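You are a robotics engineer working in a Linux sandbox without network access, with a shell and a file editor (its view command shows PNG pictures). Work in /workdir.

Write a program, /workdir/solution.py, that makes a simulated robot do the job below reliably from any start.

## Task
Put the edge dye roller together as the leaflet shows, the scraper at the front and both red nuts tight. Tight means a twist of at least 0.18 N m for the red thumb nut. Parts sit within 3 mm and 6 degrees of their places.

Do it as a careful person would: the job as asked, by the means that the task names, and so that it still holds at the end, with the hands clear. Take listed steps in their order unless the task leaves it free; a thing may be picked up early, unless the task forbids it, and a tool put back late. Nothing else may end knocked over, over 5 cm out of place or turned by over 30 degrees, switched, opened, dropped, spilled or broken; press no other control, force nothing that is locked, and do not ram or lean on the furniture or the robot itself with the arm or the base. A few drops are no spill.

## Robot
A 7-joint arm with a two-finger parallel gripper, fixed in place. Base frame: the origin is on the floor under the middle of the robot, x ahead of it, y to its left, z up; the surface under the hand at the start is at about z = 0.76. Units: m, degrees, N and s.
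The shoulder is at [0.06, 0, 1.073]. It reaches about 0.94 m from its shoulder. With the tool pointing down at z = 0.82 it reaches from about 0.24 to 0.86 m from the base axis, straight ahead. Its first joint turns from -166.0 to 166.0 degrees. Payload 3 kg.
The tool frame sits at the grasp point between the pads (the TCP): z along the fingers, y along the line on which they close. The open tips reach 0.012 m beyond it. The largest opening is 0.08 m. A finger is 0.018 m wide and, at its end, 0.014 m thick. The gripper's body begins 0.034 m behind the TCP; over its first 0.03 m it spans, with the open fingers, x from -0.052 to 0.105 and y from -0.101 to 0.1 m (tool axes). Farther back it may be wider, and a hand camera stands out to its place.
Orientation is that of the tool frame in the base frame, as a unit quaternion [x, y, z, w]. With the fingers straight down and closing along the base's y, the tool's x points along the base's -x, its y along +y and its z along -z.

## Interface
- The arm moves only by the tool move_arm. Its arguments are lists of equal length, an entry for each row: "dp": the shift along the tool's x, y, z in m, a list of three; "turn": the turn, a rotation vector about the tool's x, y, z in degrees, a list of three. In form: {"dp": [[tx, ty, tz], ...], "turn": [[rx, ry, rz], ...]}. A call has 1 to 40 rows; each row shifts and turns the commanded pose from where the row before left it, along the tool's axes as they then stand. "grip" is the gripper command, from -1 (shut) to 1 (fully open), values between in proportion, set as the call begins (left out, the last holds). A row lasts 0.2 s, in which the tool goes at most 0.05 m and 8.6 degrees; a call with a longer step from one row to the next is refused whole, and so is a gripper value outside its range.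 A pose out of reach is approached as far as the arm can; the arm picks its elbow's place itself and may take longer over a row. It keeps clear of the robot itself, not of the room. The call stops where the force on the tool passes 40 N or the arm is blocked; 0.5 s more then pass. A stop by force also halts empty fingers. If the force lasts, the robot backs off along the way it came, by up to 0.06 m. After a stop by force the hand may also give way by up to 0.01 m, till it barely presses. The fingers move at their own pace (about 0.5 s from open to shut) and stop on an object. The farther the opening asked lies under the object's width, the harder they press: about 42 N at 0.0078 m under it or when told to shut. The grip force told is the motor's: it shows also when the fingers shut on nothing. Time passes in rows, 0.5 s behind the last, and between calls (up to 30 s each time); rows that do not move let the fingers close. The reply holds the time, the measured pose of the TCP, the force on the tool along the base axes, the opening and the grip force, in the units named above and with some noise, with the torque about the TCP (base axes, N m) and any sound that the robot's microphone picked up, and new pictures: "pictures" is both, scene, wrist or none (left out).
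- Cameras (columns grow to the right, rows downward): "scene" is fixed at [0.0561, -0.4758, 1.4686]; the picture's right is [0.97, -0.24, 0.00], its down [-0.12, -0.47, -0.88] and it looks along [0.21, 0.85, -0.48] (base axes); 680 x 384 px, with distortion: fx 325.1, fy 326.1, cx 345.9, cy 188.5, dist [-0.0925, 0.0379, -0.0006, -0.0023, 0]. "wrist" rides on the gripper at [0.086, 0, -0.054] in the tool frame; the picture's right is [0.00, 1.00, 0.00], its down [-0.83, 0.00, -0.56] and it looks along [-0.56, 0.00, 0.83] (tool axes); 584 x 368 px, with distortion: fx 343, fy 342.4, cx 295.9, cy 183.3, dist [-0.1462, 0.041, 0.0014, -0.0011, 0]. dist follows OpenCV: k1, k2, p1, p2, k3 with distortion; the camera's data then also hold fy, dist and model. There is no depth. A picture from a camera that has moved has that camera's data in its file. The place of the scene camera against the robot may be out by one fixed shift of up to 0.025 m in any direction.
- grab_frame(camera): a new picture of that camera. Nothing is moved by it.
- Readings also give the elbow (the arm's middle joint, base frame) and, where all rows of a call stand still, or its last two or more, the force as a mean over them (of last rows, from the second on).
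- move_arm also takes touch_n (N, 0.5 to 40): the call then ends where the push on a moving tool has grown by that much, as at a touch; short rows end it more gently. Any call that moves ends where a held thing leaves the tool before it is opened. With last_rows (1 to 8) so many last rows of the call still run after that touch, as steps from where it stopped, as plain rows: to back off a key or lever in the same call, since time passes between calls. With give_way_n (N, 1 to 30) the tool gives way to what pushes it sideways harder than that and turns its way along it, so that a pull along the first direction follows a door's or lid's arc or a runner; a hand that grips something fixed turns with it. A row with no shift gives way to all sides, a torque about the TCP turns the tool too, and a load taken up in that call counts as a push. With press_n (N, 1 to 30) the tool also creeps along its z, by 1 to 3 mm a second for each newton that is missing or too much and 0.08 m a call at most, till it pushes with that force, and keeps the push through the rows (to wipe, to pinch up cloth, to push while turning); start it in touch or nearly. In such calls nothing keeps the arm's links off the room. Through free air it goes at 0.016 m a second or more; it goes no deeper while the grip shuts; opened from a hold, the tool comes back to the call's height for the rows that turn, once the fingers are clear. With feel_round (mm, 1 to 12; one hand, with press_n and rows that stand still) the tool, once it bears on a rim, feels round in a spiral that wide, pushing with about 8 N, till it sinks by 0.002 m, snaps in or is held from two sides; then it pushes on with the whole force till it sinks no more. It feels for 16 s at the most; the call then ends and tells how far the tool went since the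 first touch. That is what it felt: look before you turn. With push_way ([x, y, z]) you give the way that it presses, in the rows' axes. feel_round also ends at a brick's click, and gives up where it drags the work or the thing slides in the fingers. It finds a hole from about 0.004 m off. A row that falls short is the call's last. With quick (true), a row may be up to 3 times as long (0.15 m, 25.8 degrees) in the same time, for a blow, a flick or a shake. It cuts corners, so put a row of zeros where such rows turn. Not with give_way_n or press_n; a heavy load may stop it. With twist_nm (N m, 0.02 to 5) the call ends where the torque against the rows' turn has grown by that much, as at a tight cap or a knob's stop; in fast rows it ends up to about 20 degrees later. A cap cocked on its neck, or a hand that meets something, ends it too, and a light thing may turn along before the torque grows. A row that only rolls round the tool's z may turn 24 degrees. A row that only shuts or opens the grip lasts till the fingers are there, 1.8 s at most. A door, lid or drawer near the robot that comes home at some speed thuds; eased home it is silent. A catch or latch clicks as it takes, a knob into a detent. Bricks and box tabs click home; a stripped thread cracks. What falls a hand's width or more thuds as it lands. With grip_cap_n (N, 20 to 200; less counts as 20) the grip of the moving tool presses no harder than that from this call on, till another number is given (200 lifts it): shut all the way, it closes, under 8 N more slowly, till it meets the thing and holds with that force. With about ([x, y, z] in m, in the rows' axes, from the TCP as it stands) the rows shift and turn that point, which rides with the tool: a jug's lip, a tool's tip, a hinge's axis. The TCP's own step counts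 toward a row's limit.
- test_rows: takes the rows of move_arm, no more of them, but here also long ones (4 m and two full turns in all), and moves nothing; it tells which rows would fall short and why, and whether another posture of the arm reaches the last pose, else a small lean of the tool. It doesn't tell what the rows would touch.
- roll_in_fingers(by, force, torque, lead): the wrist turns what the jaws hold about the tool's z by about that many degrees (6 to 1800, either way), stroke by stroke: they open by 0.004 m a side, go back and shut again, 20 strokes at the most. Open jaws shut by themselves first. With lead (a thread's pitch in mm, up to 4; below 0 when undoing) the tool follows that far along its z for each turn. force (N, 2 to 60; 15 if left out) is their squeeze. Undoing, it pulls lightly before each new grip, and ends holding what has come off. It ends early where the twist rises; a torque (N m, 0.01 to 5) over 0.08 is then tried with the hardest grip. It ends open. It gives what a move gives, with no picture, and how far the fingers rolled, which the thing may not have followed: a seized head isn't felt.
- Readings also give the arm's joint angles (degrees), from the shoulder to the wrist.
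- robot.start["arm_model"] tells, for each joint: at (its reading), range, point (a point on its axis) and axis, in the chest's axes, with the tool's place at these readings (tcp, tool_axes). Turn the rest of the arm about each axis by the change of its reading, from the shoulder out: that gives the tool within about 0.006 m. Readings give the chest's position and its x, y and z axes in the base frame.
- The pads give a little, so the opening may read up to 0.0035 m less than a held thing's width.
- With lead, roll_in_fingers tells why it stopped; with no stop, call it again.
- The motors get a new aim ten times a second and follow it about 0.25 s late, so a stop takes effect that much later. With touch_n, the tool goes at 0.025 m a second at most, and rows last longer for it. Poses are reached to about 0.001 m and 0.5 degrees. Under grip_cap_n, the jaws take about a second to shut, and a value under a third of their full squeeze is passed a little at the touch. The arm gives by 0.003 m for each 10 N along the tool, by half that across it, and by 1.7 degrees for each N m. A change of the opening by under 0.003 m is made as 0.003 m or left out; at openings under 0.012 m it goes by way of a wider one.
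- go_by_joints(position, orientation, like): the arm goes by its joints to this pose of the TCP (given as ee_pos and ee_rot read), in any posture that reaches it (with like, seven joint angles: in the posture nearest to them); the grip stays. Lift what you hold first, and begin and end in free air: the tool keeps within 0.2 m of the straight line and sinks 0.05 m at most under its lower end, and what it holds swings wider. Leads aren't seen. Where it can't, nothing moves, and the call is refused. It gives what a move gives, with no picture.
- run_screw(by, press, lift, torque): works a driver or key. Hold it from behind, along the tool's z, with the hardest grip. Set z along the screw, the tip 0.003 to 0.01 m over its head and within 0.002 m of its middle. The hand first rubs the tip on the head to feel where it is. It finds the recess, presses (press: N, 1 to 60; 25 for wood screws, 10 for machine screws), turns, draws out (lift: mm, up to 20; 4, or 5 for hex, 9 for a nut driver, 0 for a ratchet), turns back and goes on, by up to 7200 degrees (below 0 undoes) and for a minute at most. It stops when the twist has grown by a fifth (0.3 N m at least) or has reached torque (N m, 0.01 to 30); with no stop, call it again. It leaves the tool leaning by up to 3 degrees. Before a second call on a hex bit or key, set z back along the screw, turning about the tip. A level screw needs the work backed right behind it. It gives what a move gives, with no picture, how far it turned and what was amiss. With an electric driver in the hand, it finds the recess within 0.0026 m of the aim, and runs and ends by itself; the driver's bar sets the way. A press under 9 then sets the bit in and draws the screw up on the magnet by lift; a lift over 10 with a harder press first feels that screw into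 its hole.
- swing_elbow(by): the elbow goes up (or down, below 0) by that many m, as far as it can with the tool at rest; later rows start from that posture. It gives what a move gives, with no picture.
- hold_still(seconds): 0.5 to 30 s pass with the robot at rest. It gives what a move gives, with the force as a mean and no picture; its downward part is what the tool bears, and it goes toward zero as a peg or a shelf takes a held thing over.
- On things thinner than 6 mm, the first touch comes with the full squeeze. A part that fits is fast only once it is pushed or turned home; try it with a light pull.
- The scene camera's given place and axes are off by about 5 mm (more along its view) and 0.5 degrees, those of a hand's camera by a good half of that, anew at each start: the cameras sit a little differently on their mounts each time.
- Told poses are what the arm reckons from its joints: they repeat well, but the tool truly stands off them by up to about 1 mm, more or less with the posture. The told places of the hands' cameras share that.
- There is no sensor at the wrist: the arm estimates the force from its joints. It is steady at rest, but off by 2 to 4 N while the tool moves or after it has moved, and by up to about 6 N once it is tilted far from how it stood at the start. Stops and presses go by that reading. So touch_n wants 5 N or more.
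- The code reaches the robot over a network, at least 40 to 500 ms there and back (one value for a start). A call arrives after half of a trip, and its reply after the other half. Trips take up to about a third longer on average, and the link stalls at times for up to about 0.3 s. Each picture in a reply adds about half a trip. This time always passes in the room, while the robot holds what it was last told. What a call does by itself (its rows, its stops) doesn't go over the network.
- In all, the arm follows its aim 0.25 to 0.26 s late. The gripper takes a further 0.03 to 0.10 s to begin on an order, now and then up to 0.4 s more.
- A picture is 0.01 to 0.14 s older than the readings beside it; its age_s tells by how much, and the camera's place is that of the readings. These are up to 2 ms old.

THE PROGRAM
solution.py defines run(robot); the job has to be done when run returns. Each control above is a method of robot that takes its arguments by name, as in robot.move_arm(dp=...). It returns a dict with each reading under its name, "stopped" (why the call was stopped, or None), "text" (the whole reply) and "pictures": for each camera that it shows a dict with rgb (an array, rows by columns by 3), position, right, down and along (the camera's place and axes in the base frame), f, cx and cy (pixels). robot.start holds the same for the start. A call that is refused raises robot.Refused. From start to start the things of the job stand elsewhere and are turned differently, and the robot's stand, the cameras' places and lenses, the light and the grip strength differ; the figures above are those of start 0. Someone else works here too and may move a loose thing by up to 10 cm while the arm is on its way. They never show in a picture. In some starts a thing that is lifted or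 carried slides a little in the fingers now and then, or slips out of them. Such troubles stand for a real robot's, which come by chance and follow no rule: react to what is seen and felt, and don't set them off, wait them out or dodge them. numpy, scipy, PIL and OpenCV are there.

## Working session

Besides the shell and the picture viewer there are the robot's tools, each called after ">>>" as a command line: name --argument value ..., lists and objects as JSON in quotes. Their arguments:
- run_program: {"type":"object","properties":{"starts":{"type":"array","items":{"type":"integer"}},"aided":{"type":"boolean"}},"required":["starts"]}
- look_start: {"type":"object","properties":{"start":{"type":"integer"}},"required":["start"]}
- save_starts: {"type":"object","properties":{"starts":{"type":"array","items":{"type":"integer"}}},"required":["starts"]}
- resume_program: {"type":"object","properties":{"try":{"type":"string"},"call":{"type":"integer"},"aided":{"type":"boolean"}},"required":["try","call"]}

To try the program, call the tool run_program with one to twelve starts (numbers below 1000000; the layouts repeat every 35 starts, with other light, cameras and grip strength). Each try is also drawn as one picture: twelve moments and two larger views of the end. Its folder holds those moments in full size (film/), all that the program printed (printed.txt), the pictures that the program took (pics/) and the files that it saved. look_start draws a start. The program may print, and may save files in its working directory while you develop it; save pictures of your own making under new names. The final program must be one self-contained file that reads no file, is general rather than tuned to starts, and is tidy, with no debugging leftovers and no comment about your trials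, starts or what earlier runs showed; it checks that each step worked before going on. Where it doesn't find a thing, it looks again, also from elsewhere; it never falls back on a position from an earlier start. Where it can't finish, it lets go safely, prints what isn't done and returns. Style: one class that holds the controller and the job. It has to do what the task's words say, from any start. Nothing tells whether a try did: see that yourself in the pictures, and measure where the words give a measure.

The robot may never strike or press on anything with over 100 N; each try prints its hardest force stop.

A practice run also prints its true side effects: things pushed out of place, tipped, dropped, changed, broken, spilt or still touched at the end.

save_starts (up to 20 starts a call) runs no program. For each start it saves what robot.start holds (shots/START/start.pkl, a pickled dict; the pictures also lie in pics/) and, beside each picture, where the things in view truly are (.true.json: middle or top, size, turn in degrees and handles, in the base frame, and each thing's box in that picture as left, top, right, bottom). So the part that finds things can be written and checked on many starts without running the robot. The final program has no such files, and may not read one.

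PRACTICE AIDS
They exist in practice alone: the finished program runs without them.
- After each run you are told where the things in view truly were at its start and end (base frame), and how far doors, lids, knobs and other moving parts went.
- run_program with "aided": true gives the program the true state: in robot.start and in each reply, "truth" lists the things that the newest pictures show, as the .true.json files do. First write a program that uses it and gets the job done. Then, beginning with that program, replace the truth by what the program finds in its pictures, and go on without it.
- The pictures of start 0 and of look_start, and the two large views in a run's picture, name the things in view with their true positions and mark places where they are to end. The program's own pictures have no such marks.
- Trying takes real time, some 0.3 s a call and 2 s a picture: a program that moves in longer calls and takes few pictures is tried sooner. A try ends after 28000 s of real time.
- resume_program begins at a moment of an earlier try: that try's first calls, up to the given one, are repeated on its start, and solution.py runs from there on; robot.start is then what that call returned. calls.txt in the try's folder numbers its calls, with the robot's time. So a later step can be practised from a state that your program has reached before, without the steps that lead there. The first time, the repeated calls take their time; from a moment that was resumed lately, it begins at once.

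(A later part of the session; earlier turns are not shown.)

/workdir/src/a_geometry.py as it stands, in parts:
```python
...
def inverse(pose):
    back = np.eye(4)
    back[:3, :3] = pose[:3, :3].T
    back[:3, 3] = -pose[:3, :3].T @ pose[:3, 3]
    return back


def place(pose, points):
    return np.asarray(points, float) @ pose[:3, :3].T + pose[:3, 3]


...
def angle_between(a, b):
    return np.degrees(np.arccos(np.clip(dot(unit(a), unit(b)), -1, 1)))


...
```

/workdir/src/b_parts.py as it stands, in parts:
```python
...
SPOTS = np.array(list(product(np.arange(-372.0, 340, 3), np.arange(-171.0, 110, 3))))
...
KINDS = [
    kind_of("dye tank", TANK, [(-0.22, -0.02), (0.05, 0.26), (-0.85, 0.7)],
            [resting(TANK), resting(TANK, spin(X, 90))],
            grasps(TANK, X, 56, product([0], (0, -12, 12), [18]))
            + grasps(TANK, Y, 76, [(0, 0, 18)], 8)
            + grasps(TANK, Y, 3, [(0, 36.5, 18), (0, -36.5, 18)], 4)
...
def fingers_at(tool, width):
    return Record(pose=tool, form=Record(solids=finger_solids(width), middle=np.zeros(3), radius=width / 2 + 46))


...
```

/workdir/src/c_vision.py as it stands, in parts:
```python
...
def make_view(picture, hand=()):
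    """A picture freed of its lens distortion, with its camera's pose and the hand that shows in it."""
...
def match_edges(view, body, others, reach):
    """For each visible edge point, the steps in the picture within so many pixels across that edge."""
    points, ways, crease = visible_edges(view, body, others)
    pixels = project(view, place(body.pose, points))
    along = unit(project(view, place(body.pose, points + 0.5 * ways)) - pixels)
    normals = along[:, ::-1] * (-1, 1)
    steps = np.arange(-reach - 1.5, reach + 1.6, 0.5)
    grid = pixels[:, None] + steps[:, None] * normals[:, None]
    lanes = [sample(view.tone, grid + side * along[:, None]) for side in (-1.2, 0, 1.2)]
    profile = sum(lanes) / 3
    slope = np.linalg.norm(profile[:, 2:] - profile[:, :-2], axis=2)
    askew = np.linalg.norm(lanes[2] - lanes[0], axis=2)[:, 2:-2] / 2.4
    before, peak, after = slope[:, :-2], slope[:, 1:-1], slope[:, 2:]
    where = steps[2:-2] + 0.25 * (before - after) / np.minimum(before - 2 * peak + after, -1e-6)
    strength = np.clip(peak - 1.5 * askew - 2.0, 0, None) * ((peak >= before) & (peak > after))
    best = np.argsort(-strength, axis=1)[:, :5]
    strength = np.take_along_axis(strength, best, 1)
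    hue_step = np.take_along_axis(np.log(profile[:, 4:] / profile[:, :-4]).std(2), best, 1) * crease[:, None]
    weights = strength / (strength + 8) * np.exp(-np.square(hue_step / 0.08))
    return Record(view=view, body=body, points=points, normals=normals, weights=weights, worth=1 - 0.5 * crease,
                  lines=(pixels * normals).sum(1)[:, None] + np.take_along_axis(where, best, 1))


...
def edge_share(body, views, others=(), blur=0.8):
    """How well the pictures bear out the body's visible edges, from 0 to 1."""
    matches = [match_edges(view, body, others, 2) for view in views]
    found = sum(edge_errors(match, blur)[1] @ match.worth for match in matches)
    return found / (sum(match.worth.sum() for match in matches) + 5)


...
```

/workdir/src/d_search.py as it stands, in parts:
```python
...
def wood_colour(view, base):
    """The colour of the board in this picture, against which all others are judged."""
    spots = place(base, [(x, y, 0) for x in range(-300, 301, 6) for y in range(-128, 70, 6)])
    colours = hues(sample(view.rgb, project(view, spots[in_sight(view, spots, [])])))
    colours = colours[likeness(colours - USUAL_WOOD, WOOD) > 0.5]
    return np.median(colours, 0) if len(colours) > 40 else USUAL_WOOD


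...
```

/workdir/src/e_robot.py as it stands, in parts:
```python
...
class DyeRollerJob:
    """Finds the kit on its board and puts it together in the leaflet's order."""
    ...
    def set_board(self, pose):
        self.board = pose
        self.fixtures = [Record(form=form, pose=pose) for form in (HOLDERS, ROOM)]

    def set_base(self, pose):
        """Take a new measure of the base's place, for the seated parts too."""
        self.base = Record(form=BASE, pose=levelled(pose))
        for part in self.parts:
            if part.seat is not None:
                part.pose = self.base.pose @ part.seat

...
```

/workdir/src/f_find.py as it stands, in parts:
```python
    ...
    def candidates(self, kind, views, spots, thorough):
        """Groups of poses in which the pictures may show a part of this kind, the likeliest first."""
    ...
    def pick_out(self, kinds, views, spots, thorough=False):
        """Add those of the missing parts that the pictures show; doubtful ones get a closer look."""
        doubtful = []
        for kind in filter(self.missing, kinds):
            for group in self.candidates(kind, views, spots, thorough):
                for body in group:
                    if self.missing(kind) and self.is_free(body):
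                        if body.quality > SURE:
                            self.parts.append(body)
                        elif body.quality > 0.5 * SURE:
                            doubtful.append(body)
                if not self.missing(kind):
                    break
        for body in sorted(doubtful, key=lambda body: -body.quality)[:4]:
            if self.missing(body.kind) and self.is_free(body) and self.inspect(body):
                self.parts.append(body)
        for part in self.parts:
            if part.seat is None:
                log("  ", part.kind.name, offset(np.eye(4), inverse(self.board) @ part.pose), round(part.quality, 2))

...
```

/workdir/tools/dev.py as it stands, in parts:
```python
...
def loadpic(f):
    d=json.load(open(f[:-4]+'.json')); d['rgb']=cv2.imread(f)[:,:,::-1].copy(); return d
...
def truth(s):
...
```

```bash
cd /workdir && cat src/g_hands.py src/h_nuts.py src/z_run.py src/zz_dev.py
```

```text
    # ------------------------------------------------------------ planning

    def strain(self, kind, pose, tools, lift):
        """A cost for the lean of each grasp with the part at this pose; endless where the hand cannot get there."""
        tools = pose @ tools
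        lean = angle_between(tools[:, :3, 2], -Z)
        lowest = place_all(tools, HAND_CORNERS)[..., 2].min(1)
        good = (lean < 56) & (lowest > place(pose, kind.form.skin)[:, 2].min() + 0.3)
        for tool in (tools, raised(tools, lift), tools @ shift(0, 0, -APPROACH)):
            good[good] = self.reaches(tool[good])
        return np.where(good, (lean / 15) ** 2, np.inf), self.posture(tools)[1]

    def best_grasp(self, part, pose, goals, lead, short=0.0):
        """The easiest way to take the part at this pose and set it on one of the goals, or None."""
        kind = part.kind
        costs, roll = self.strain(kind, pose, kind.tools, 50)
        for tool in self.shunned:
            costs += 12 * np.exp(-np.square(np.linalg.norm((pose @ kind.tools - tool)[:, :3, :3], axis=(1, 2)) / 0.5))
        usable = np.flatnonzero(np.isfinite(costs))
        table = []
        for goal in goals:
            more, roll_there = self.strain(kind, self.base.pose @ goal, kind.tools[usable], lead + 16)
            table.append((kind.costs + costs)[usable] + more + 0.01 * abs(roll_there - roll[usable]))
        table = np.reshape(table, (len(goals), len(usable)))
        best, ways_in = None, {}
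        for g, k in zip(*np.unravel_index(np.argsort(table, axis=None)[:6000], table.shape)):
            cost, grasp = table[g, k], kind.grasps[usable[k]]
            if cost >= (best.cost if best else np.inf):
                break
            if k not in ways_in:
                ways_in[k] = self.way_in(part, pose, grasp)
            room, opening = ways_in[k]
            if cost + tightness(room) < (best.cost if best else np.inf):
                put = raised(self.base.pose @ goals[g] @ grasp.tool, short)
                cost += tightness(room) + tightness(self.room_along(
                    [put, raised(put, lead), put @ shift(0, 0, -20)], min(80, grasp.width + RELEASE), part))
                if cost < (best.cost if best else np.inf):
                    best = Record(cost=cost, grasp=grasp, goal=goals[g], opening=opening, lead=lead, short=short, room=room)
        return best

    def way_in(self, part, pose, grasp):
        """The room that the fingers have on their way round the part at this pose, and the opening that gives most."""
        itself = Record(form=part.form, pose=np.eye(4))
        best = (0, 0)
        for width in {min(80, max(13, grasp.width + slack)) for slack in (18, 12, 7)}:
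            tools = [grasp.tool @ shift(0, 0, -back) for back in (0, 15, APPROACH)]
            room = min(clearance(place(tool, hand_skin(width)), [itself]) for tool in tools)
            if room > max(1.5, best[0]):
                best = max(best, (min(room, self.room_along([pose @ tool for tool in tools], width, part)), width))
        return best

    def parking(self, part):
        """Poses in the base's frame, the upright ones first, in which a part can be set down on free parts of the board."""
        radius = part.form.radius
        spots = place(self.board, list(product(np.arange(-260.0, 261, 10), np.arange(radius - 130, 70 - radius, 10), [8])))
        bodies = self.others(part) + self.fixtures[:1]
        room = np.min([distance(body.form.solids, place(inverse(body.pose), spots)) for body in bodies], 0) - radius
        merit = np.where(room > 6, np.minimum(room, 45) - 0.06 * np.linalg.norm(spots - self.shoulder, axis=1), -np.inf)
        first = spots[merit.argmax()]
        second = spots[np.where(np.linalg.norm(spots - first, axis=1) > 120, merit, -np.inf).argmax()]
        return [inverse(self.base.pose) @ shift(*spot - 8 * Z) @ spin(Z, yaw) @ rest
                for rest, _ in part.kind.rests for spot in (first, second) for yaw in range(0, 360, 30)]

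    def next_move(self, part, goals):
        """A move that takes the part to its seat, or else to a parking place from which fewer moves lead there."""
        lead, short = part.kind.lead, part.kind.slides_home
        untried = self.parking(part)
        for _ in range(4):
            plan = self.best_grasp(part, part.pose, goals, lead, short)
            if plan:
                plan.final = any(goal is plan.goal for goal in goals) and lead == part.kind.lead
                return plan
            onward = [self.best_grasp(part, self.base.pose @ pose, goals, lead, short) for pose in untried]
            least = min((plan.cost for plan in onward if plan), default=0)
            goals = [pose for pose, plan in zip(untried, onward) if plan and plan.cost < least + 10]
            untried = [pose for pose, plan in zip(untried, onward) if not plan or plan.cost >= least + 10]
            lead, short = 0, 0
        return None

    # ------------------------------------------------------------ taking and putting

    def take(self, part, plan):
        """Grip the part as planned and lift it clear."""
        grasp, name = plan.grasp, part.kind.name
        self.set_fingers(plan.opening)
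        self.travel(part.pose @ grasp.tool @ shift(0, 0, -APPROACH))
        view = self.snap()
        pose = best_fit(part.form, [(part.pose, 0)], (2, 2, 0.7, 0.7, 0.7, 2), [view], self.others(part))[1]
        log("refit", name, quality(Record(kind=part.kind, form=part.form, pose=pose), [view], self.others(part)), offset(part.pose, pose))
        if quality(Record(kind=part.kind, form=part.form, pose=pose), [view], self.others(part)) < 0.7 * LIKELY:
            raise Mishap(f"the {name} is not where it was")
        part.pose, target = pose, pose @ grasp.tool
        self.shunned.append(target)
        self.settle(target @ shift(0, 0, -APPROACH), 0.8)
        thin = place(pose, part.form.skin)[:, 2].max() - place(target, HAND_CORNERS)[:, 2].min() < 5
        touched = self.go(target @ shift(0, 0, -8), 4, touch_n=8) or self.go(raised(target, -3 * thin), 2, touch_n=7)
        if np.linalg.norm(offset(self.tool, target)[:3]) > 4.5:
            raise Mishap(f"the fingers met something at the {name}")
        self.settle(raised(self.tool, 0.4) if touched or thin else target, 0.5, 3)
        self.set_fingers(0)
        log("gripped", self.width, self.reply["grip_force"], self.force, offset(target, self.tool))
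        if not self.grips(grasp):
            raise Mishap(f"the {name} was not gripped")
        self.held, part.in_hand, part.grasp = part, inverse(self.tool) @ part.pose, grasp
        self.go(raised(self.tool, 30), 6)

    def sight(self, plan):
        """Measure the held part and the base in one picture: the tool's pose that sets the part on its goal."""
        part, view = self.held, self.snap()
        middle = place(part.in_hand, part.form.middle)
        gravity = -Z @ view.tool[:3, :3] * (1, 0, 1)
        starts = [(view.tool @ shift(*slide * gravity + ahead * X) @ spin_about(middle, Y, tip) @ part.in_hand,
                   0.08 * any((slide, ahead, tip)) + 0.002 * abs(tip))
                  for slide, ahead, tip in product((0, 6, 12), (0, -5, 5), (0, -10, 10))]
        share, part.pose = best_fit(part.form, starts, (3, 1.5, 3, 1, 4, 1), [view], self.others(part), view.tool)
        log("sight", part.kind.name, share, offset(part.in_hand, inverse(view.tool) @ part.pose))
        if share < 0.3:
            raise Mishap(f"the {part.kind.name} does not lie in the fingers as it should")
        part.in_hand = inverse(view.tool) @ part.pose
        if plan.final and not self.track_base(view):
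            raise Mishap("the base is not where it was")
        log("  off", offset(self.base.pose @ plan.goal, part.pose))
        return self.base.pose @ plan.goal @ inverse(part.pose) @ self.tool

    def put(self, plan):
        """Bring the held part over its goal, line it up by sight and lower it till it sits."""
        part, lead = self.held, plan.lead
        self.travel(raised(self.base.pose @ plan.goal @ inverse(part.in_hand), lead + 22))
        for _ in range(3):
            target = self.sight(plan)
            if not self.reaches(target, 0.5, 2) or self.room_along([raised(target, lead + 8)], self.width) < 0:
                break
            self.go(raised(target, lead + 16), 4)
            self.settle(raised(target, lead + 15), 0.6)
            for height in (lead + 9, lead + 3, *np.arange(lead - 14, 10, -24), -1.5):
                target = self.sight(plan)
                if self.go(raised(target, height), 2, touch_n=7):
                    break
            for may_feel in (plan.final, plan.final, False):
                log("  lowered", offset(target, self.tool), self.force)
                if (self.tool - target)[2, 3] < 2 + plan.short:
                    return
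                if may_feel:
                    self.follow([self.tool] * 2, press_n=7, feel_round=3, push_way=(-Z @ self.tool[:3, :3]).tolist())
                    target = self.sight(plan)
            self.go(raised(self.tool, lead + 20 - (self.tool - target)[2, 3]), 6)
        raise Mishap(f"the {part.kind.name} does not go into its place")

    def release(self, plan):
        part, self.held = self.held, None
        part.pose = self.base.pose @ plan.goal
        self.set_fingers(max(13, part.grasp.width + RELEASE))
        self.go(self.tool @ shift(0, 0, -APPROACH), 8)

    def put_aside(self):
        """Set the held part down on a free part of the board, in the grip that it has."""
        part, options = self.held, []
        for goal in self.parking(part):
            tool = self.base.pose @ goal @ inverse(part.in_hand)
            cost = self.strain(part.kind, self.base.pose @ goal, inverse(part.in_hand)[None], 30)[0][0]
            if np.isfinite(cost) and self.room_along([raised(tool, 10)], self.width + RELEASE) > 4:
                options.append((cost + 0.01 * abs(self.posture(tool)[1] - self.posture(self.tool)[1]), goal, tool))
        if not options:
            raise Mishap(f"no place to set the {part.kind.name} down")
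        _, goal, tool = min(options, key=lambda option: option[0])
        self.travel(raised(tool, 30))
        self.go(raised(tool, -8), 2, touch_n=7)
        self.release(Record(goal=goal))

    def sits(self, part, goal, views):
        """Whether the pictures show the part at its goal, and nowhere near by much better."""
        pose, others = self.base.pose @ goal, self.others(part)
        there, fitted = best_fit(part.form, [(pose, 0)], (0.5, 0.5, 0.3, 0.7, 0.7, 0.7), views, others, reaches=(4, 2, 2))
        starts = [(raised(pose, height), 0) for height in (0, 4, 8)]
        near, part.pose = best_fit(part.form, starts, (2, 2, 3, 4, 4, 3), views, others)
        log("sits", part.kind.name, there, near, offset(pose, fitted), offset(pose, part.pose))
        return there > max(0.35, 0.8 * near) and is_close(part.form, pose, fitted)

    # ------------------------------------------------------------ tightening

    def nut_stroke(self, nut):
        """Where a long tightening stroke begins, with as little lean as will reach, and how many degrees it spans."""
        axis = self.base.pose @ shift(*nut.seat[:2, 3])
        for lean in (0, 4, -4, 8, -8, 14, -14, 22, -22, 30, -30):
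            holds = [spin(Z, -angle) @ shift(0, 0, 95 + abs(lean) / 8) @ spin(Y, 180 + lean) for angle in range(0, 360, 6)]
            good = 2 * [self.reaches(axis @ hold, free=15) and self.reaches(raised(axis @ hold, 25))
                        and self.room_along([axis @ hold], NUT_OPENING, nut) > 1.5 for hold in holds]
            for count in (31, 25, 20, 15, 10):
                starts = [hold for k, hold in enumerate(holds) if all(good[k:k + count])]
                if starts:
                    log("stroke", lean, count)
                    return min(starts, key=lambda hold: abs(self.posture(axis @ hold)[1] + 3 * count + 45)), 6 * (count - 1)
        raise Mishap("a nut is out of reach")

    def measure_nut(self, nut):
        """Look at a nut on its stud: the stud's axis, and the nut's height above the floor."""
        view = self.snap()
        self.track_base(view)
        starts = [(raised(nut.pose, step), 0) for step in (0, -2, 2)]
        share, pose = best_fit(NUT, starts, (0.7, 0.7, 2, 0.3, 0.3, 0.3), [view], self.others(nut), reaches=(6, 4, 2))
        x, y, z = (inverse(self.base.pose) @ pose)[:3, 3]
        log("  nut", share, np.array([x, y, z - PLATE_TOP, pose[2, 3]]))
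        if share < 0.3:
            raise Mishap("a nut is not on its stud")
        nut.seat = shift(*nut.seat[:2, 3], z)
        return self.base.pose @ shift(x, y), pose[2, 3]

    def turn_nut(self, axis, hold, span, twist):
        """One stroke in a fresh grip, up to a twist; tell how far it went."""
        self.settle(axis @ hold, 0.4, 3)
        self.set_fingers(0, grip_cap_n=NUT_GRIP)
        if abs(self.width - 27) > 4:
            raise Mishap("a nut was not gripped")
        start = self.tool
        f0, t0 = self.force, self.reply["torque"][2]
        self.follow([axis @ shift(0, 0, -PITCH * angle / 360) @ spin(Z, -angle) @ hold
                     for angle in np.linspace(0, span, span // 8 + 2)[1:]], twist_nm=twist)
        turned = (20 - offset(start, self.tool)[5]) % 360 - 20
        log("stroke", turned, self.width, self.reply["grip_force"], f0, self.force, t0, self.reply["torque"][2])
        self.set_fingers(NUT_OPENING, grip_cap_n=200)
        self.go(axis @ hold)
        return turned

    def tighten(self, nut):
        """Turn a nut down till the fingers slip on it and it withstands the test twist.

        The grip is capped so that the fingers slip at about twice the twist asked for."""
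        hold, span = self.nut_stroke(nut)
        self.set_fingers(NUT_OPENING)
        self.travel(raised(self.base.pose @ shift(*nut.seat[:2, 3]) @ hold, 25))
        if self.go(self.measure_nut(nut)[0] @ hold, 4, touch_n=8):
            raise Mishap("the fingers met something at a nut")
        turned, heights = 0, []
        for _ in range(4500 // span):
            axis, height = self.measure_nut(nut)
            earlier = [then for angle, then in heights if angle < turned - 280]
            heights.append((turned, height))
            if earlier and earlier[-1] - height < 0.3 and nut.seat[2, 3] < PLATE_TOP + 2:
                if self.turn_nut(axis, hold, 54, TWIST) < 45:
                    self.go(raised(self.tool, 25), 8)
                    return
            turned += max(self.turn_nut(axis, hold, span, 3 * TWIST), span / 2)
        raise Mishap("a nut does not come tight")

    # ------------------------------------------------------------ the job

    def choose(self, kind, goals):
        """The loose part of this kind that is nearest to its seat or easiest to take."""
        self.survey()
        loose = [part for part in self.parts if part.kind is kind and part.seat is None]
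        if not loose:
            raise Mishap(f"the {kind.name} was not found")
        plans = [len(loose) > 1 and self.best_grasp(part, part.pose, goals, kind.lead) for part in loose]
        ranks = [(np.linalg.norm((part.pose - self.base.pose @ goals[0])[:2, 3]) > 25, plan.cost if plan else np.inf)
                 for part, plan in zip(loose, plans)]
        return loose[ranks.index(min(ranks))]

    def make_room(self, part):
        """The plan that takes the nearest loose part away from one that cannot be gripped."""
        points = place(part.pose, part.form.skin)
        neighbours = [other for other in self.others(part)[1:] if other.seat is None and other.kind.name != "scraper"]
        for other in sorted(neighbours, key=lambda other: clearance(points, [other], 200)):
            if clearance(points, [other], 200) < 90 and self.inspect(other):
                plan = self.best_grasp(other, other.pose, self.parking(other)[:24], 0)
                if plan:
                    plan.final = False
                    return other, plan
        raise Mishap(f"no way to grip the {part.kind.name}")

    def recover(self, part):
        """After a mishap: set down what is still held, get the hand clear and find the part again."""
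        if self.held and self.grips(self.held.grasp):
            try:
                self.go(raised(self.tool, 20), 6)
                self.put_aside()
            except Mishap as mishap:
                log("ASIDE FAILED", mishap)
                if self.grips(self.held.grasp):
                    raise
        if self.held:
            part.pose, self.held = self.tool @ part.in_hand, None
        self.set_fingers(max(self.width + RELEASE, 20))
        self.go(self.tool @ shift(0, 0, -25), 8)
        self.parts = self.others(part)[1:]
        self.check_base()
        self.lose(part)

    def install(self, kind, seat):
        """Set one part of this kind on its seat."""
        goals, self.shunned = [seat @ twin for twin in kind.twins], []
        for _ in range(10):
            part = self.choose(kind, goals)
            try:
                if not self.inspect(part):
                    raise Mishap(f"the {kind.name} is not where it was")
                seated = [goal for goal in goals if is_close(part.form, self.base.pose @ goal, part.pose)]
                if seated:
                    part.seat = seated[0]
                    return part
                plan = self.next_move(part, goals)
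                if plan is None:
                    log("NO GRASP", kind.name)
                    part, plan = self.make_room(part)
                log("plan" if plan.final else "PARK", part.kind.name, plan.cost, plan.room, plan.opening, offset(np.eye(4), plan.grasp.tool), offset(np.eye(4), plan.goal))
                self.take(part, plan)
                self.put(plan)
                self.release(plan)
                if plan.final:
                    view = self.snap()
                    if self.track_base(view) and self.sits(part, plan.goal, [view]):
                        part.seat = plan.goal
                        return part
                    log("NOT SITTING")
            except (Mishap, self.robot.Refused) as mishap:
                log("MISHAP", mishap)
                self.recover(part)
        raise Mishap(f"the {kind.name} is not in its place")

    def run(self):
        try:
            self.find_base()
            nuts = []
            for kind in KINDS:
                for seat in kind.seats:
                    part = self.install(kind, seat)
                    if kind is THUMB_NUT:
                        nuts.append(part)
                        self.tighten(part)
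            self.tighten(nuts[0])
            self.go(raised(self.tool, 50))
            print("DONE")
        except Mishap as mishap:
            print("Not finished:", mishap)


def run(robot):
    DyeRollerJob(robot).run()


import pickle
TRACE = []
CALLS = [0]


def log(*a):
    np.set_printoptions(suppress=True, precision=2, linewidth=200)
    words = [f"[c{CALLS[0]} p{len(TRACE)}]", *[round(float(x), 2) if isinstance(x, (float, np.floating)) else x for x in a]]
    with open("log.txt", "a") as f:
        print(*words, file=f)
    if str(a[0]).isupper():
        print(*words)


def state_of(job):
    return dict(mount=job.mount, cam=job.camera_on_tool, base=job.base and job.base.pose, board=job.board, tool=job.tool, width=job.width,
                calls=CALLS[0], truth=job.reply.get("truth"), parts=[dict({k: v for k, v in vars(p).items() if k not in ("kind", "form")},
                                            kind=[k.name for k in KINDS].index(p.kind.name), held=p is job.held) for p in job.parts])


_snap, _read = DyeRollerJob.snap, DyeRollerJob.read


def snap(self):
    view = _snap(self)
    TRACE.append(state_of(self))
    pickle.dump(TRACE, open("trace.pkl", "wb"))
    return view


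def read(self, reply):
    CALLS[0] += reply is not self.robot.start
    return _read(self, reply)


DyeRollerJob.snap, DyeRollerJob.read = snap, read


def restore(robot, folder, index=-1, layout=0):
    """Dev only: the job as it stood at one picture of an earlier try."""
    now = robot.start
    start = pickle.load(open(f"/workdir/shots/{layout}/start.pkl", "rb"))
    job = DyeRollerJob(Record(start=start))
    job.robot = robot
    state = pickle.load(open(f"/workdir/runs/{folder}/trace.pkl", "rb"))[index]
    job.mount, job.camera_on_tool, job.camera_samples = state["mount"], state["cam"], 30
    job.base = Record(form=BASE, pose=state["base"])
    job.set_board(state.get("board", state["base"]))
    for entry in state["parts"]:
        kind = KINDS[entry["kind"]]
        part = Record(**dict(entry, kind=kind, form=kind.form))
        job.parts.append(part)
        if entry["held"]:
            job.held = part
    job.tool, job.width = state["tool"], state["width"]
    if now is not None:
        job.read(now)
    CALLS[0] = state["calls"]
    return job
```

```bash
cd /workdir && cat tools/dev.py tools/tr.py tools/t4.py tools/det.py tools/t6.py tools/mont.py; ls runs/009_start2 runs/009_start2/pics runs/019_start2
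```

```text
import sys,json,glob,pickle,os
sys.path.insert(0,'/workdir')
src=''.join(open(f).read() for f in sorted(glob.glob('/workdir/src/*.py')))
exec(compile(src,'all','exec'))
np.set_printoptions(suppress=True,precision=2,linewidth=200)
def loadpic(f):
    d=json.load(open(f[:-4]+'.json')); d['rgb']=cv2.imread(f)[:,:,::-1].copy(); return d
CAM0=shift(86,0,-55); CAM0[:3,:3]=np.c_[[0,1,0],[-.8267,0,-.5626],[-.5626,0,.8267]]
def loadview(f,width=80):
    v=make_view(loadpic(f)); v.name=f
    if 'wrist' in f: v.hand=[fingers_at(v.told@inverse(CAM0),width)]
    return v
def overlay(v,bodies,others=(),s=2,crop=None):
    im=cv2.resize(v.rgb[:,:,::-1],None,fx=s,fy=s,interpolation=cv2.INTER_CUBIC); im=(255*(np.clip(im,0,255)/255)**.8).astype(np.uint8).copy()
    for b in bodies:
        m=match_edges(v,b,[o for o in [*bodies,*others] if o is not b],2); e,t,_,w=edge_errors(m,.8)
        for p,tt in zip(project(v,w),t):
            cv2.circle(im,tuple(int(x) for x in np.round(((p+.5)*s-.5)*8)),6,(0,255,0) if tt>.4 else (0,0,255),-1,cv2.LINE_AA,3)
    if crop is not None:
        c=project(v,crop[0]); im=cv2.getRectSubPix(im,crop[1],tuple(float(x) for x in c*s))
    return im[::-1,::-1].copy()
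def grid(L,cols):
    L=list(L)
    while len(L)%cols: L.append(L[0]*0)
    return np.vstack([np.hstack(L[i:i+cols]) for i in range(0,len(L),cols)])
FORMS={'dye tank':('tank',TANK,15),'orange scraper':('scraper',SCRAPER,19),'bearing block':('block',BLOCK,22),'brass roller':('roller',ROLLER,0),'fence plate':('plate',PLATE,8),'red thumb nut':('nut',NUT,12.5)}
def truth(s):
    th={}
    for c in ('scene','wrist'):
        for t in json.load(open(f'/workdir/shots/{s%35}/pics/000_{c}.true.json'))['things']: th[(t['name'],tuple(t['centre']))]=t
    T=list(th.values()); sc=[t for t in T if t['name']=='orange scraper'][0]
    base=shift(*(np.array(sc['centre'])*1000-[0,0,19]))@spin(Z,sc['yaw'])@shift(260,90,0)
    B=[Record(name=FORMS[t['name']][0],form=FORMS[t['name']][1],tilt=t['tilt'],pose=shift(*np.array(t['centre'])*1000)@spin(Z,t['yaw'])@shift(0,0,-FORMS[t['name']][2])) for t in T if t['name'] in FORMS]
    return base,B
from dev import *
def at(folder,k,layout=None):
    """job restored at picture k (1-based as in the log's p number) with snap() returning that picture"""
    layout=int(folder.split('start')[1])%35
    job=restore(Record(start=None),folder,k-1,layout)
    fs=sorted(glob.glob(f'/workdir/runs/{folder}/pics/*_wrist.png'),key=lambda f:int(os.path.basename(f).split('_')[0]))
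    n=len(pickle.load(open(f'/workdir/runs/{folder}/trace.pkl','rb')))
    f=fs[len(fs)-n+k-1]
    view=make_view(loadpic(f)); view.name=f
    view.pose=view.told@job.mount; view.tool=view.told@inverse(job.camera_on_tool); view.hand=[fingers_at(view.tool,job.width)]
    view.wood=wood_colour(view,job.board)
    job.snap=lambda: view
    return job,view
from tr import *
# t4.py folder k... : overlay of the state recorded at the NEXT picture on picture k
L=[]
f=sys.argv[1]
for k in map(int,sys.argv[2:]):
    job,v=at(f,k)
    nxt=restore(Record(start=None),f,min(k,len(pickle.load(open(f'/workdir/runs/{f}/trace.pkl','rb')))-1),int(f.split('start')[1])%35)
    bodies=[p for p in nxt.parts]
    if nxt.held: nxt.held.pose=v.tool@nxt.held.in_hand
    c=place(v.tool,(0,0,30))
    L.append(overlay(v,bodies+[nxt.base],s=2.5,crop=(c,(900,700))))
cv2.imwrite('/workdir/view/a.png',grid(L,2))
from dev import *
import time
def load(s):
    d=[x for x in glob.glob(f'/workdir/runs/0*_start{s}') if x.split('/')[-1][:3] in ('009','010','011')][0]
    cal=pickle.load(open(d+'/cal.pkl','rb'))
    fs=sorted(glob.glob(d+'/pics/*_wrist.png'))
    V=[]
    for f in fs[-4:]:
        v=make_view(loadpic(f)); v.name=f; v.pose=v.told@cal['mount']; v.hand=[fingers_at(v.told@inverse(cal['cam']),80)]
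        v.wood=wood_colour(v,cal['base']); V.append(v)
    return cal['base'],V
NAMES={'dye tank':'tank','scraper':'scraper','bearing block':'block','roller':'roller','fence plate':'plate','thumb nut':'nut'}
SPOTS=np.array(list(product(np.arange(-372,340,3.),np.arange(-171,110,3.))))
if __name__=='__main__':
    for s in map(int,sys.argv[1:]):
        base,V=load(s); tb,T=truth(s)
        B=Record(form=BASE,pose=base)
        for kind in KINDS:
          t=time.time(); R=[]
          for r,(rest,period) in enumerate(kind.rests):
            G=guesses(kind,rest,period,V,base,SPOTS,6)
            for sc,g in G:
                if sc<0.35*G[0][0]: continue
                b=Record(form=kind.form,kind=kind,pose=g)
                fit([(b,prior(g,(4,4,2,2,2,4)))],V,[B],(5,3,2))
                d=[np.linalg.norm(place(inverse(base)@b.pose,kind.form.middle)[:2]-place(inverse(tb)@t_.pose,kind.form.middle)[:2]) for t_ in T if t_.name==NAMES[kind.name]]
                k=int(np.argmin(d)); t_=[t_ for t_ in T if t_.name==NAMES[kind.name]][k]
                yaw=angle_between(b.pose[:3,0]*(1,1,0),t_.pose[:3,0])
                R.append((quality(b,V,[B]),sc,r,k,min(d),yaw))
          R.sort(reverse=True)
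          print(s,kind.name.ljust(14),' | '.join('q%.2f s%.2f r%d #%d d%.1f y%d'%r for r in R[:4]),round(time.time()-t,1))
import tr
from tr import *
import dev
def run(f,ks):
    for k in ks:
        job,view=at(f,k); part=job.held
        ref=restore(Record(start=None),f,ks[0]-1,int(f.split('start')[1])%35).held.in_hand
        others=[job.base]+[o for o in job.parts if o is not part]
        out=[]
        for hue in (9,.06,.04,.025):
            dev.HUE=hue
            T=[]
            for ahead,down,tip in product((0,-3,3),(0,3,-3),(0,-5,5)):
                b=Record(form=part.form,pose=view.tool@shift(ahead,0,down)@spin(Y,tip)@ref)
                fit([(b,prior(b.pose,(3,1.5,3,1,4,1),view.tool))],[view],others,(8,5,3,2,2))
                T.append((edge_share(b,[view],others)[0],offset(ref,inverse(view.tool)@b.pose)))
            b=max(T,key=lambda t:t[0]); r=[t for t in T if np.linalg.norm(t[1]-b[1])>2.5]
            out.append('%.2f/%.2f %s'%(b[0],max([t[0] for t in r]+[0]),b[1][[0,2,4]]))
        print(f,k,part.kind.name,' | '.join(out))
run('019_start11',[23,24,25,26,27]); run('019_start9',[22,24,25]); run('019_start5',[22,24,25]); run('018_start0',[14]);run('018_start0',[33]);run('018_start0',[52]);run('018_start0',[60]);run('018_start0',[68])
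import sys,cv2,numpy as np,glob
# mont.py out cols scale rot files...
out,cols,sc,rot=sys.argv[1],int(sys.argv[2]),float(sys.argv[3]),int(sys.argv[4])
L=[]
for f in sys.argv[5:]:
    im=cv2.imread(f)
    if rot: im=im[::-1,::-1]
    im=cv2.resize(im,(int(584*sc),int(368*sc)),interpolation=cv2.INTER_CUBIC if sc>1 else cv2.INTER_AREA).copy()
    cv2.putText(im,f.split('/')[-1][:-4],(5,18),0,0.55,(0,255,255),1);L.append(im)
while len(L)%cols: L.append(L[0]*0)
cv2.imwrite(out,np.vstack([np.hstack(L[i:i+cols]) for i in range(0,len(L),cols)]))
runs/009_start2:
cal.pkl
calls.txt
film
film.png
pics
printed.txt
solution.py

runs/009_start2/pics:
000_scene.json
000_scene.png
000_wrist.json
000_wrist.png
002_wrist.json
002_wrist.png
005_wrist.json
005_wrist.png
007_wrist.json
007_wrist.png
010_wrist.json
010_wrist.png
013_wrist.json
013_wrist.png
015_wrist.json
015_wrist.png
018_wrist.json
018_wrist.png
021_wrist.json
021_wrist.png
023_wrist.json
023_wrist.png

runs/019_start2:
calls.txt
film
film.png
log.txt
pics
printed.txt
solution.py
trace.pkl
```

View /workdir/runs/018_start0/film.png

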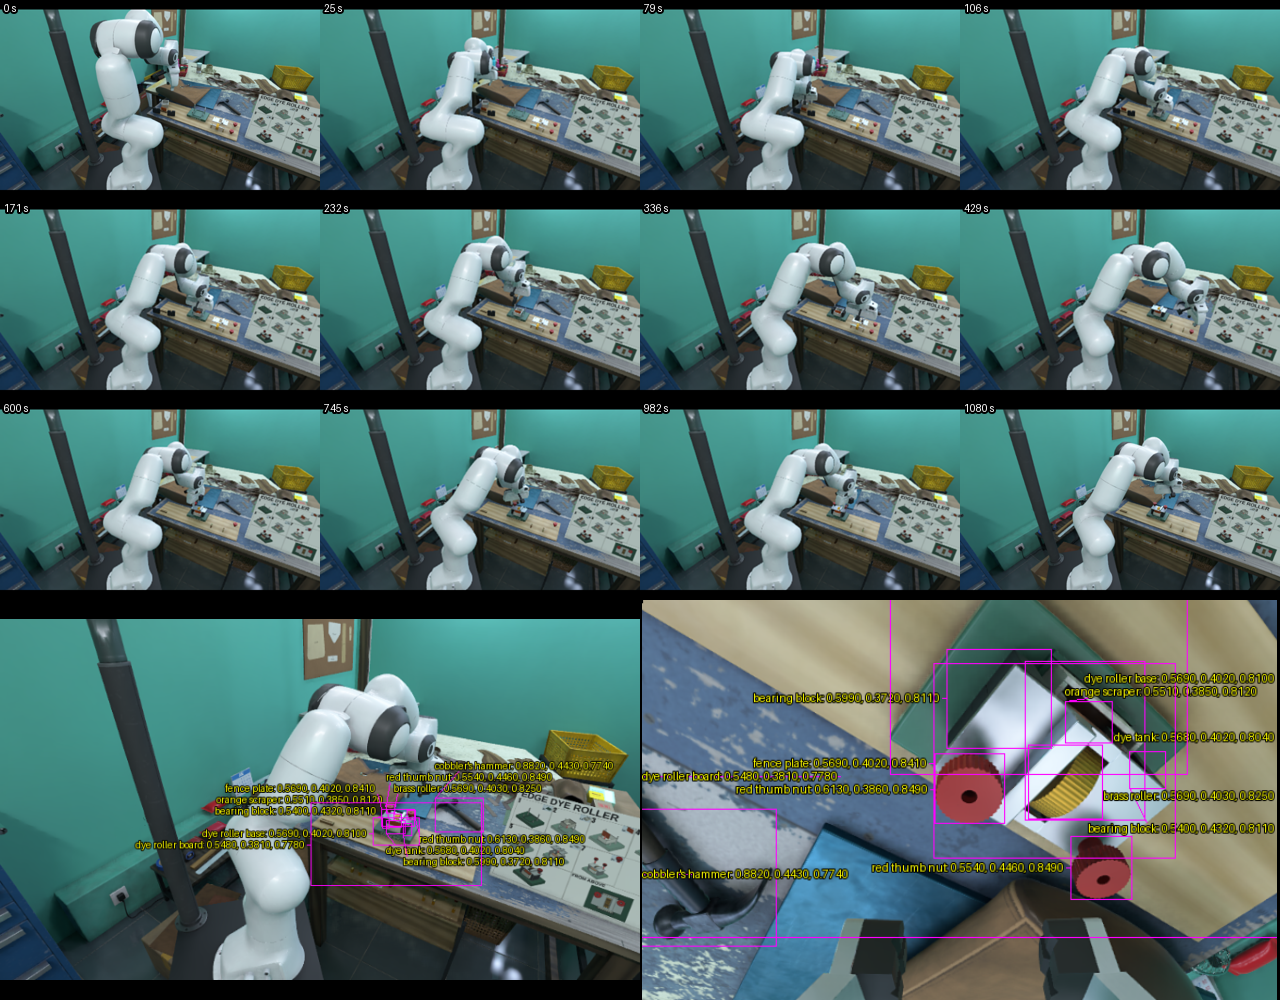

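```bash
cd /workdir/tools && cat > det2.py <<'E'
from dev import *
import dev,time
dev.log=lambda *a: None
def load(s):
    d=[x for x in glob.glob(f'/workdir/runs/0*_start{s}') if x.split('/')[-1][:3] in ('009','010','011')][0]
    cal=pickle.load(open(d+'/cal.pkl','rb'))
    fs=sorted(glob.glob(d+'/pics/*_wrist.png'))
    V=[]
    for f in fs[1:]:
        v=make_view(loadpic(f)); v.name=f; v.pose=v.told@cal['mount']; v.hand=[fingers_at(v.told@inverse(cal['cam']),80)]
        v.wood=wood_colour(v,cal['base']); V.append(v)
    job=DyeRollerJob(Record(start=pickle.load(open(f'/workdir/shots/{s}/start.pkl','rb'))))
    job.mount=cal['mount']; job.set_base(cal['base']); job.set_board(job.base.pose)
    return job,V
NAMES={'dye tank':'tank','scraper':'scraper','bearing block':'block','roller':'roller','fence plate':'plate','thumb nut':'nut'}
if __name__=='__main__':
    out={}
    for s in map(int,sys.argv[1:]):
        job,V=load(s); tb,T=truth(s); base=job.board
        print(s,'base share %.2f'%edge_share(job.base,V[1:5]))
        V=V[-4:]
        for kind in KINDS:
            t=time.time(); R=[]
            for r,group in enumerate(job.candidates(kind,V,SPOTS,False)):
                for b in group:
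                    TT=[t_ for t_ in T if t_.name==NAMES[kind.name]]
                    d=[np.linalg.norm(place(inverse(base)@b.pose,kind.form.middle)[:2]-place(inverse(tb)@t_.pose,kind.form.middle)[:2]) for t_ in TT]
                    k=int(np.argmin(d))
                    R.append((b.quality,r,k,min(d),angle_between(b.pose[:3,0]*(1,1,0),TT[k].pose[:3,0])))
            R.sort(reverse=True)
            print('  ',kind.name.ljust(14),' | '.join('q%.2f r%d #%d d%.1f y%d'%r for r in R[:5]),round(time.time()-t,1))
        job.inspect=lambda b:(print('   doubtful',b.kind.name,round(b.quality,2)),b.quality>.4)[1]
        job.pick_out(KINDS,V,SPOTS)
        pickle.dump([(KINDS.index(p.kind) if 0 else [k.name for k in KINDS].index(p.kind.name),p.pose) for p in job.parts],open(f'/workdir/view/parts{s}.pkl','wb'))
E
export OMP_NUM_THREADS=1; (python det2.py 0 2 3 4 > /tmp/a.txt 2>&1 &) ; time python det2.py 7 10 16 17 > /tmp/b.txt 2>&1; sleep 5; cat /tmp/a.txt /tmp/b.txt
```

```text
all:449: RuntimeWarning: invalid value encountered in divide
all:449: RuntimeWarning: divide by zero encountered in log
numpy/_core/_methods.py:190: RuntimeWarning: invalid value encountered in subtract
  x = asanyarray(arr - arrmean)
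numpy/linalg/_linalg.py:2431: RuntimeWarning: invalid value encountered in det
  r = _umath_linalg.det(a, signature=signature)
7 base share 0.63
   dye tank       q0.67 r0 #0 d0.9 y0 | q0.59 r0 #0 d0.9 y179 | q0.48 r1 #0 d482.9 y167 | q0.44 r1 #0 d506.2 y167 | q0.36 r1 #0 d534.3 y167 12.4
   scraper        q0.61 r0 #0 d0.6 y179 | q0.61 r0 #0 d0.6 y0 | q0.43 r0 #0 d24.2 y6 | q0.03 r1 #0 d6.6 y27 0.8
Traceback (most recent call last):
  File "/workdir/tools/det2.py", line 24, in <module>
    for r,group in enumerate(job.candidates(kind,V,SPOTS,False)):
                   ~~~~~~~~~^^^^^^^^^^^^^^^^^^^^^^^^^^^^^^^^^^^^
  File "all", line 985, in candidates
  File "all", line 498, in fit
  File "all", line 55, in offset
  File "all", line 50, in turn_of
  File "scipy/spatial/transform/_rotation.pyx", line 1159, in scipy.spatial.transform._rotation.Rotation.from_matrix
numpy.linalg.LinAlgError: SVD did not converge
real	0m31.813s
user	0m30.031s
sys	0m1.294s
```

```bash
cd /workdir/tools && pkill -f det2.py; sed -i 's|np.log(profile\[:, 4:\] / profile\[:, :-4\])|np.log((profile[:, 4:] + 1) / (profile[:, :-4] + 1))|' ../src/c_vision.py && grep -n hue_step ../src/c_vision.py
export OMP_NUM_THREADS=1 OPENBLAS_NUM_THREADS=1; (python det2.py 0 2 3 4 > /tmp/a.txt 2>&1 &) ; time python det2.py 7 10 16 17 > /tmp/b.txt 2>&1; sleep 15; cat /tmp/a.txt /tmp/b.txt
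```

```text
75:    hue_step = np.take_along_axis(np.log((profile[:, 4:] + 1) / (profile[:, :-4] + 1)).std(2), best, 1) * crease[:, None]
76:    weights = strength / (strength + 8) * np.exp(-np.square(hue_step / 0.08))
0 base share 0.66
   dye tank       q0.66 r0 #0 d0.6 y0 | q0.63 r0 #0 d0.6 y179 | q0.42 r1 #0 d1.7 y179 | q0.36 r0 #0 d17.5 y0 | q0.35 r0 #0 d15.9 y179 11.9
   scraper        q0.71 r0 #0 d0.7 y179 | q0.70 r0 #0 d1.3 y0 | q0.50 r0 #0 d23.2 y0 | q0.06 r1 #0 d21.1 y90 0.7
   bearing block  q0.70 r0 #1 d0.9 y0 | q0.60 r0 #0 d0.2 y179 | q0.26 r1 #1 d9.2 y95 | q0.24 r1 #0 d28.8 y97 | q0.24 r1 #1 d12.4 y178 9.2
   roller         q0.59 r0 #0 d0.7 y0 | q0.59 r0 #0 d0.7 y179 | q0.43 r1 #0 d1.9 y0 | q0.32 r1 #0 d8.6 y179 1.3
   fence plate    q0.72 r0 #0 d0.3 y0 | q0.56 r0 #0 d0.3 y179 6.6
   thumb nut      q0.71 r0 #1 d0.4 y0 | q0.71 r0 #0 d0.6 y73 | q0.37 r1 #1 d0.2 y112 | q0.36 r1 #0 d0.2 y165 | q0.28 r1 #1 d3.4 y144 1.2
2 base share 0.66
   dye tank       q0.74 r0 #0 d0.3 y0 | q0.65 r0 #0 d0.3 y179 | q0.48 r1 #0 d20.4 y91 | q0.30 r1 #0 d14.6 y1 | q0.30 r1 #0 d24.3 y0 10.8
   scraper        q0.68 r0 #0 d0.5 y0 | q0.68 r0 #0 d0.5 y179 | q0.47 r0 #0 d23.8 y0 0.7
   bearing block  q0.76 r0 #1 d0.5 y0 | q0.76 r0 #1 d0.5 y179 | q0.72 r0 #0 d0.9 y0 | q0.30 r1 #0 d14.3 y7 | q0.25 r1 #1 d3.1 y10 7.4
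   roller         q0.60 r0 #0 d0.9 y179 | q0.60 r0 #0 d1.0 y0 | q0.45 r1 #0 d0.8 y1 | q0.34 r1 #0 d5.9 y179 1.3
   fence plate    q0.74 r0 #0 d0.4 y0 | q0.57 r0 #0 d0.4 y179 7.2
   thumb nut      q0.72 r0 #1 d0.6 y0 | q0.71 r0 #0 d0.3 y2 | q0.36 r1 #0 d0.8 y86 | q0.35 r1 #1 d1.1 y115 | q0.29 r1 #1 d3.4 y146 1.1
3 base share 0.60
   dye tank       q0.64 r0 #0 d0.7 y0 | q0.63 r0 #0 d0.7 y179 | q0.35 r1 #0 d17.4 y90 | q0.30 r0 #0 d23.0 y0 | q0.29 r0 #0 d22.9 y179 13.1
   scraper        q0.56 r0 #0 d1.0 y0 | q0.49 r0 #0 d5.7 y179 | q0.44 r0 #0 d19.8 y0 | q0.11 r1 #0 d21.3 y89 0.7
   bearing block  q0.71 r0 #0 d0.7 y179 | q0.39 r1 #1 d1.7 y3 | q0.31 r1 #1 d12.0 y162 | q0.20 r1 #0 d9.9 y106 | q0.16 r1 #0 d9.3 y92 8.0
   roller         q0.55 r0 #0 d0.8 y0 | q0.55 r0 #0 d0.8 y179 | q0.41 r1 #0 d1.4 y0 | q0.32 r1 #0 d7.0 y179 1.2
   fence plate    q0.69 r0 #0 d0.2 y0 | q0.52 r0 #0 d0.3 y179 7.0
   thumb nut      q0.68 r0 #1 d0.2 y6 | q0.67 r0 #0 d0.5 y4 | q0.32 r1 #0 d0.4 y88 | q0.31 r1 #1 d1.1 y119 | q0.26 r1 #0 d1.0 y170 1.2
   doubtful bearing block 0.39
   doubtful bearing block 0.31
4 base share 0.66
   dye tank       q0.71 r0 #0 d0.9 y0 | q0.65 r0 #0 d0.9 y179 | q0.51 r1 #0 d385.1 y158 | q0.48 r1 #0 d363.8 y158 | q0.35 r1 #0 d85.7 y20 14.0
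   scraper        q0.67 r0 #0 d0.1 y0 | q0.67 r0 #0 d0.2 y179 | q0.48 r0 #0 d22.1 y5 | q0.04 r1 #0 d6.3 y27 0.7
   bearing block  q0.67 r0 #1 d1.1 y179 | q0.62 r0 #0 d0.4 y0 | q0.40 r0 #0 d76.3 y59 | q0.38 r0 #0 d96.9 y59 | q0.29 r0 #0 d21.2 y59 10.2
   roller         q0.60 r0 #0 d0.6 y179 | q0.60 r0 #0 d0.6 y0 | q0.36 r1 #0 d6.5 y8 | q0.33 r1 #0 d6.1 y174 1.2
   fence plate    q0.75 r0 #0 d0.2 y0 | q0.57 r0 #0 d0.4 y179 6.1
   thumb nut      q0.71 r0 #0 d0.6 y0 | q0.70 r0 #1 d0.7 y21 | q0.39 r1 #1 d4.0 y133 | q0.34 r1 #0 d4.9 y119 | q0.30 r1 #1 d3.4 y145 1.3
7 base share 0.63
   dye tank       q0.67 r0 #0 d0.9 y0 | q0.59 r0 #0 d0.9 y179 | q0.49 r1 #0 d482.6 y167 | q0.44 r1 #0 d506.3 y167 | q0.36 r1 #0 d534.3 y167 13.3
   scraper        q0.61 r0 #0 d0.8 y0 | q0.60 r0 #0 d0.6 y179 | q0.43 r0 #0 d24.3 y6 | q0.04 r1 #0 d6.6 y26 0.8
   bearing block  q0.64 r0 #1 d0.3 y0 | q0.62 r0 #0 d0.8 y0 | q0.31 r0 #0 d17.6 y71 | q0.29 r1 #0 d37.0 y25 | q0.28 r0 #1 d15.8 y76 10.5
   roller         q0.59 r0 #0 d0.5 y0 | q0.59 r0 #0 d0.5 y179 | q0.30 r1 #0 d7.3 y7 | q0.29 r1 #0 d7.4 y175 1.3
   fence plate    q0.69 r0 #0 d0.7 y0 | q0.53 r0 #0 d0.8 y179 | q0.28 r0 #0 d353.7 y175 | q0.20 r0 #0 d398.6 y85 7.0
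   thumb nut      q0.69 r0 #0 d0.2 y1 | q0.68 r0 #1 d0.5 y1 | q0.43 r1 #1 d7.6 y26 | q0.40 r1 #0 d3.7 y104 | q0.39 r1 #1 d5.5 y133 1.3
10 base share 0.66
   dye tank       q0.72 r0 #0 d0.9 y0 | q0.65 r0 #0 d0.9 y179 | q0.42 r1 #0 d350.3 y2 | q0.39 r1 #0 d326.4 y2 | q0.32 r1 #0 d23.4 y179 14.1
   scraper        q0.63 r0 #0 d0.4 y0 | q0.63 r0 #0 d0.4 y179 0.7
   bearing block  q0.73 r0 #0 d0.7 y179 | q0.73 r0 #1 d0.1 y0 | q0.26 r1 #1 d9.5 y166 | q0.23 r1 #1 d10.7 y70 | q0.22 r1 #0 d12.3 y127 9.8
   roller         q0.55 r0 #0 d0.4 y179 | q0.28 r1 #0 d4.4 y179 | q0.28 r1 #0 d6.2 y7 | q0.16 r1 #0 d13.9 y77 | q0.16 r1 #0 d14.4 y102 1.2
   fence plate    q0.72 r0 #0 d0.3 y0 | q0.56 r0 #0 d0.2 y179 6.2
   thumb nut      q0.72 r0 #0 d0.5 y0 | q0.71 r0 #1 d0.5 y0 | q0.40 r1 #1 d6.1 y118 | q0.36 r1 #0 d1.1 y95 | q0.28 r1 #1 d4.7 y176 1.1
16 base share 0.64
   dye tank       q0.69 r0 #0 d1.3 y0 | q0.65 r0 #0 d1.3 y179 | q0.40 r1 #0 d295.4 y162 | q0.38 r1 #0 d582.6 y163 | q0.38 r1 #0 d258.3 y162 10.4
   scraper        q0.64 r0 #0 d0.6 y179 | q0.64 r0 #0 d0.5 y0 | q0.50 r0 #0 d22.3 y6 0.9
   bearing block  q0.75 r0 #0 d0.4 y179 | q0.73 r0 #1 d0.4 y0 | q0.72 r0 #1 d0.4 y179 | q0.31 r1 #1 d16.6 y99 | q0.22 r1 #0 d5.3 y161 9.4
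   roller         q0.58 r0 #0 d1.0 y0 | q0.58 r0 #0 d1.0 y179 | q0.40 r1 #0 d1.7 y3 | q0.32 r1 #0 d7.2 y175 1.2
   fence plate    q0.73 r0 #0 d0.5 y0 | q0.56 r0 #0 d0.4 y179 5.9
   thumb nut      q0.70 r0 #1 d1.1 y0 | q0.70 r0 #0 d0.9 y0 | q0.39 r1 #1 d4.4 y121 | q0.37 r1 #0 d1.0 y103 | q0.30 r1 #1 d3.1 y140 1.2
17 base share 0.62
   dye tank       q0.64 r0 #0 d0.3 y0 | q0.58 r0 #0 d0.3 y179 | q0.40 r1 #0 d516.7 y81 | q0.39 r1 #0 d486.1 y81 | q0.38 r1 #0 d500.6 y80 14.0
   scraper        q0.56 r0 #0 d0.6 y179 | q0.56 r0 #0 d0.6 y0 0.7
   bearing block  q0.69 r0 #0 d0.6 y0 | q0.61 r0 #1 d0.4 y179 | q0.36 r0 #1 d2.9 y8 | q0.24 r1 #1 d14.5 y173 | q0.17 r1 #1 d162.7 y74 10.5
   roller         q0.56 r0 #0 d1.0 y0 | q0.56 r0 #0 d1.1 y179 | q0.39 r1 #0 d2.0 y2 | q0.31 r1 #0 d5.3 y178 1.2
   fence plate    q0.65 r0 #0 d0.2 y0 | q0.47 r0 #0 d0.2 y179 | q0.28 r0 #0 d296.4 y167 6.3
   thumb nut      q0.70 r0 #0 d1.1 y95 | q0.70 r0 #1 d0.7 y112 | q0.36 r1 #1 d5.4 y2 | q0.32 r1 #0 d0.9 y164 | q0.26 r1 #1 d4.6 y59 1.2
real	3m30.715s
user	3m27.670s
sys	0m1.368s
```

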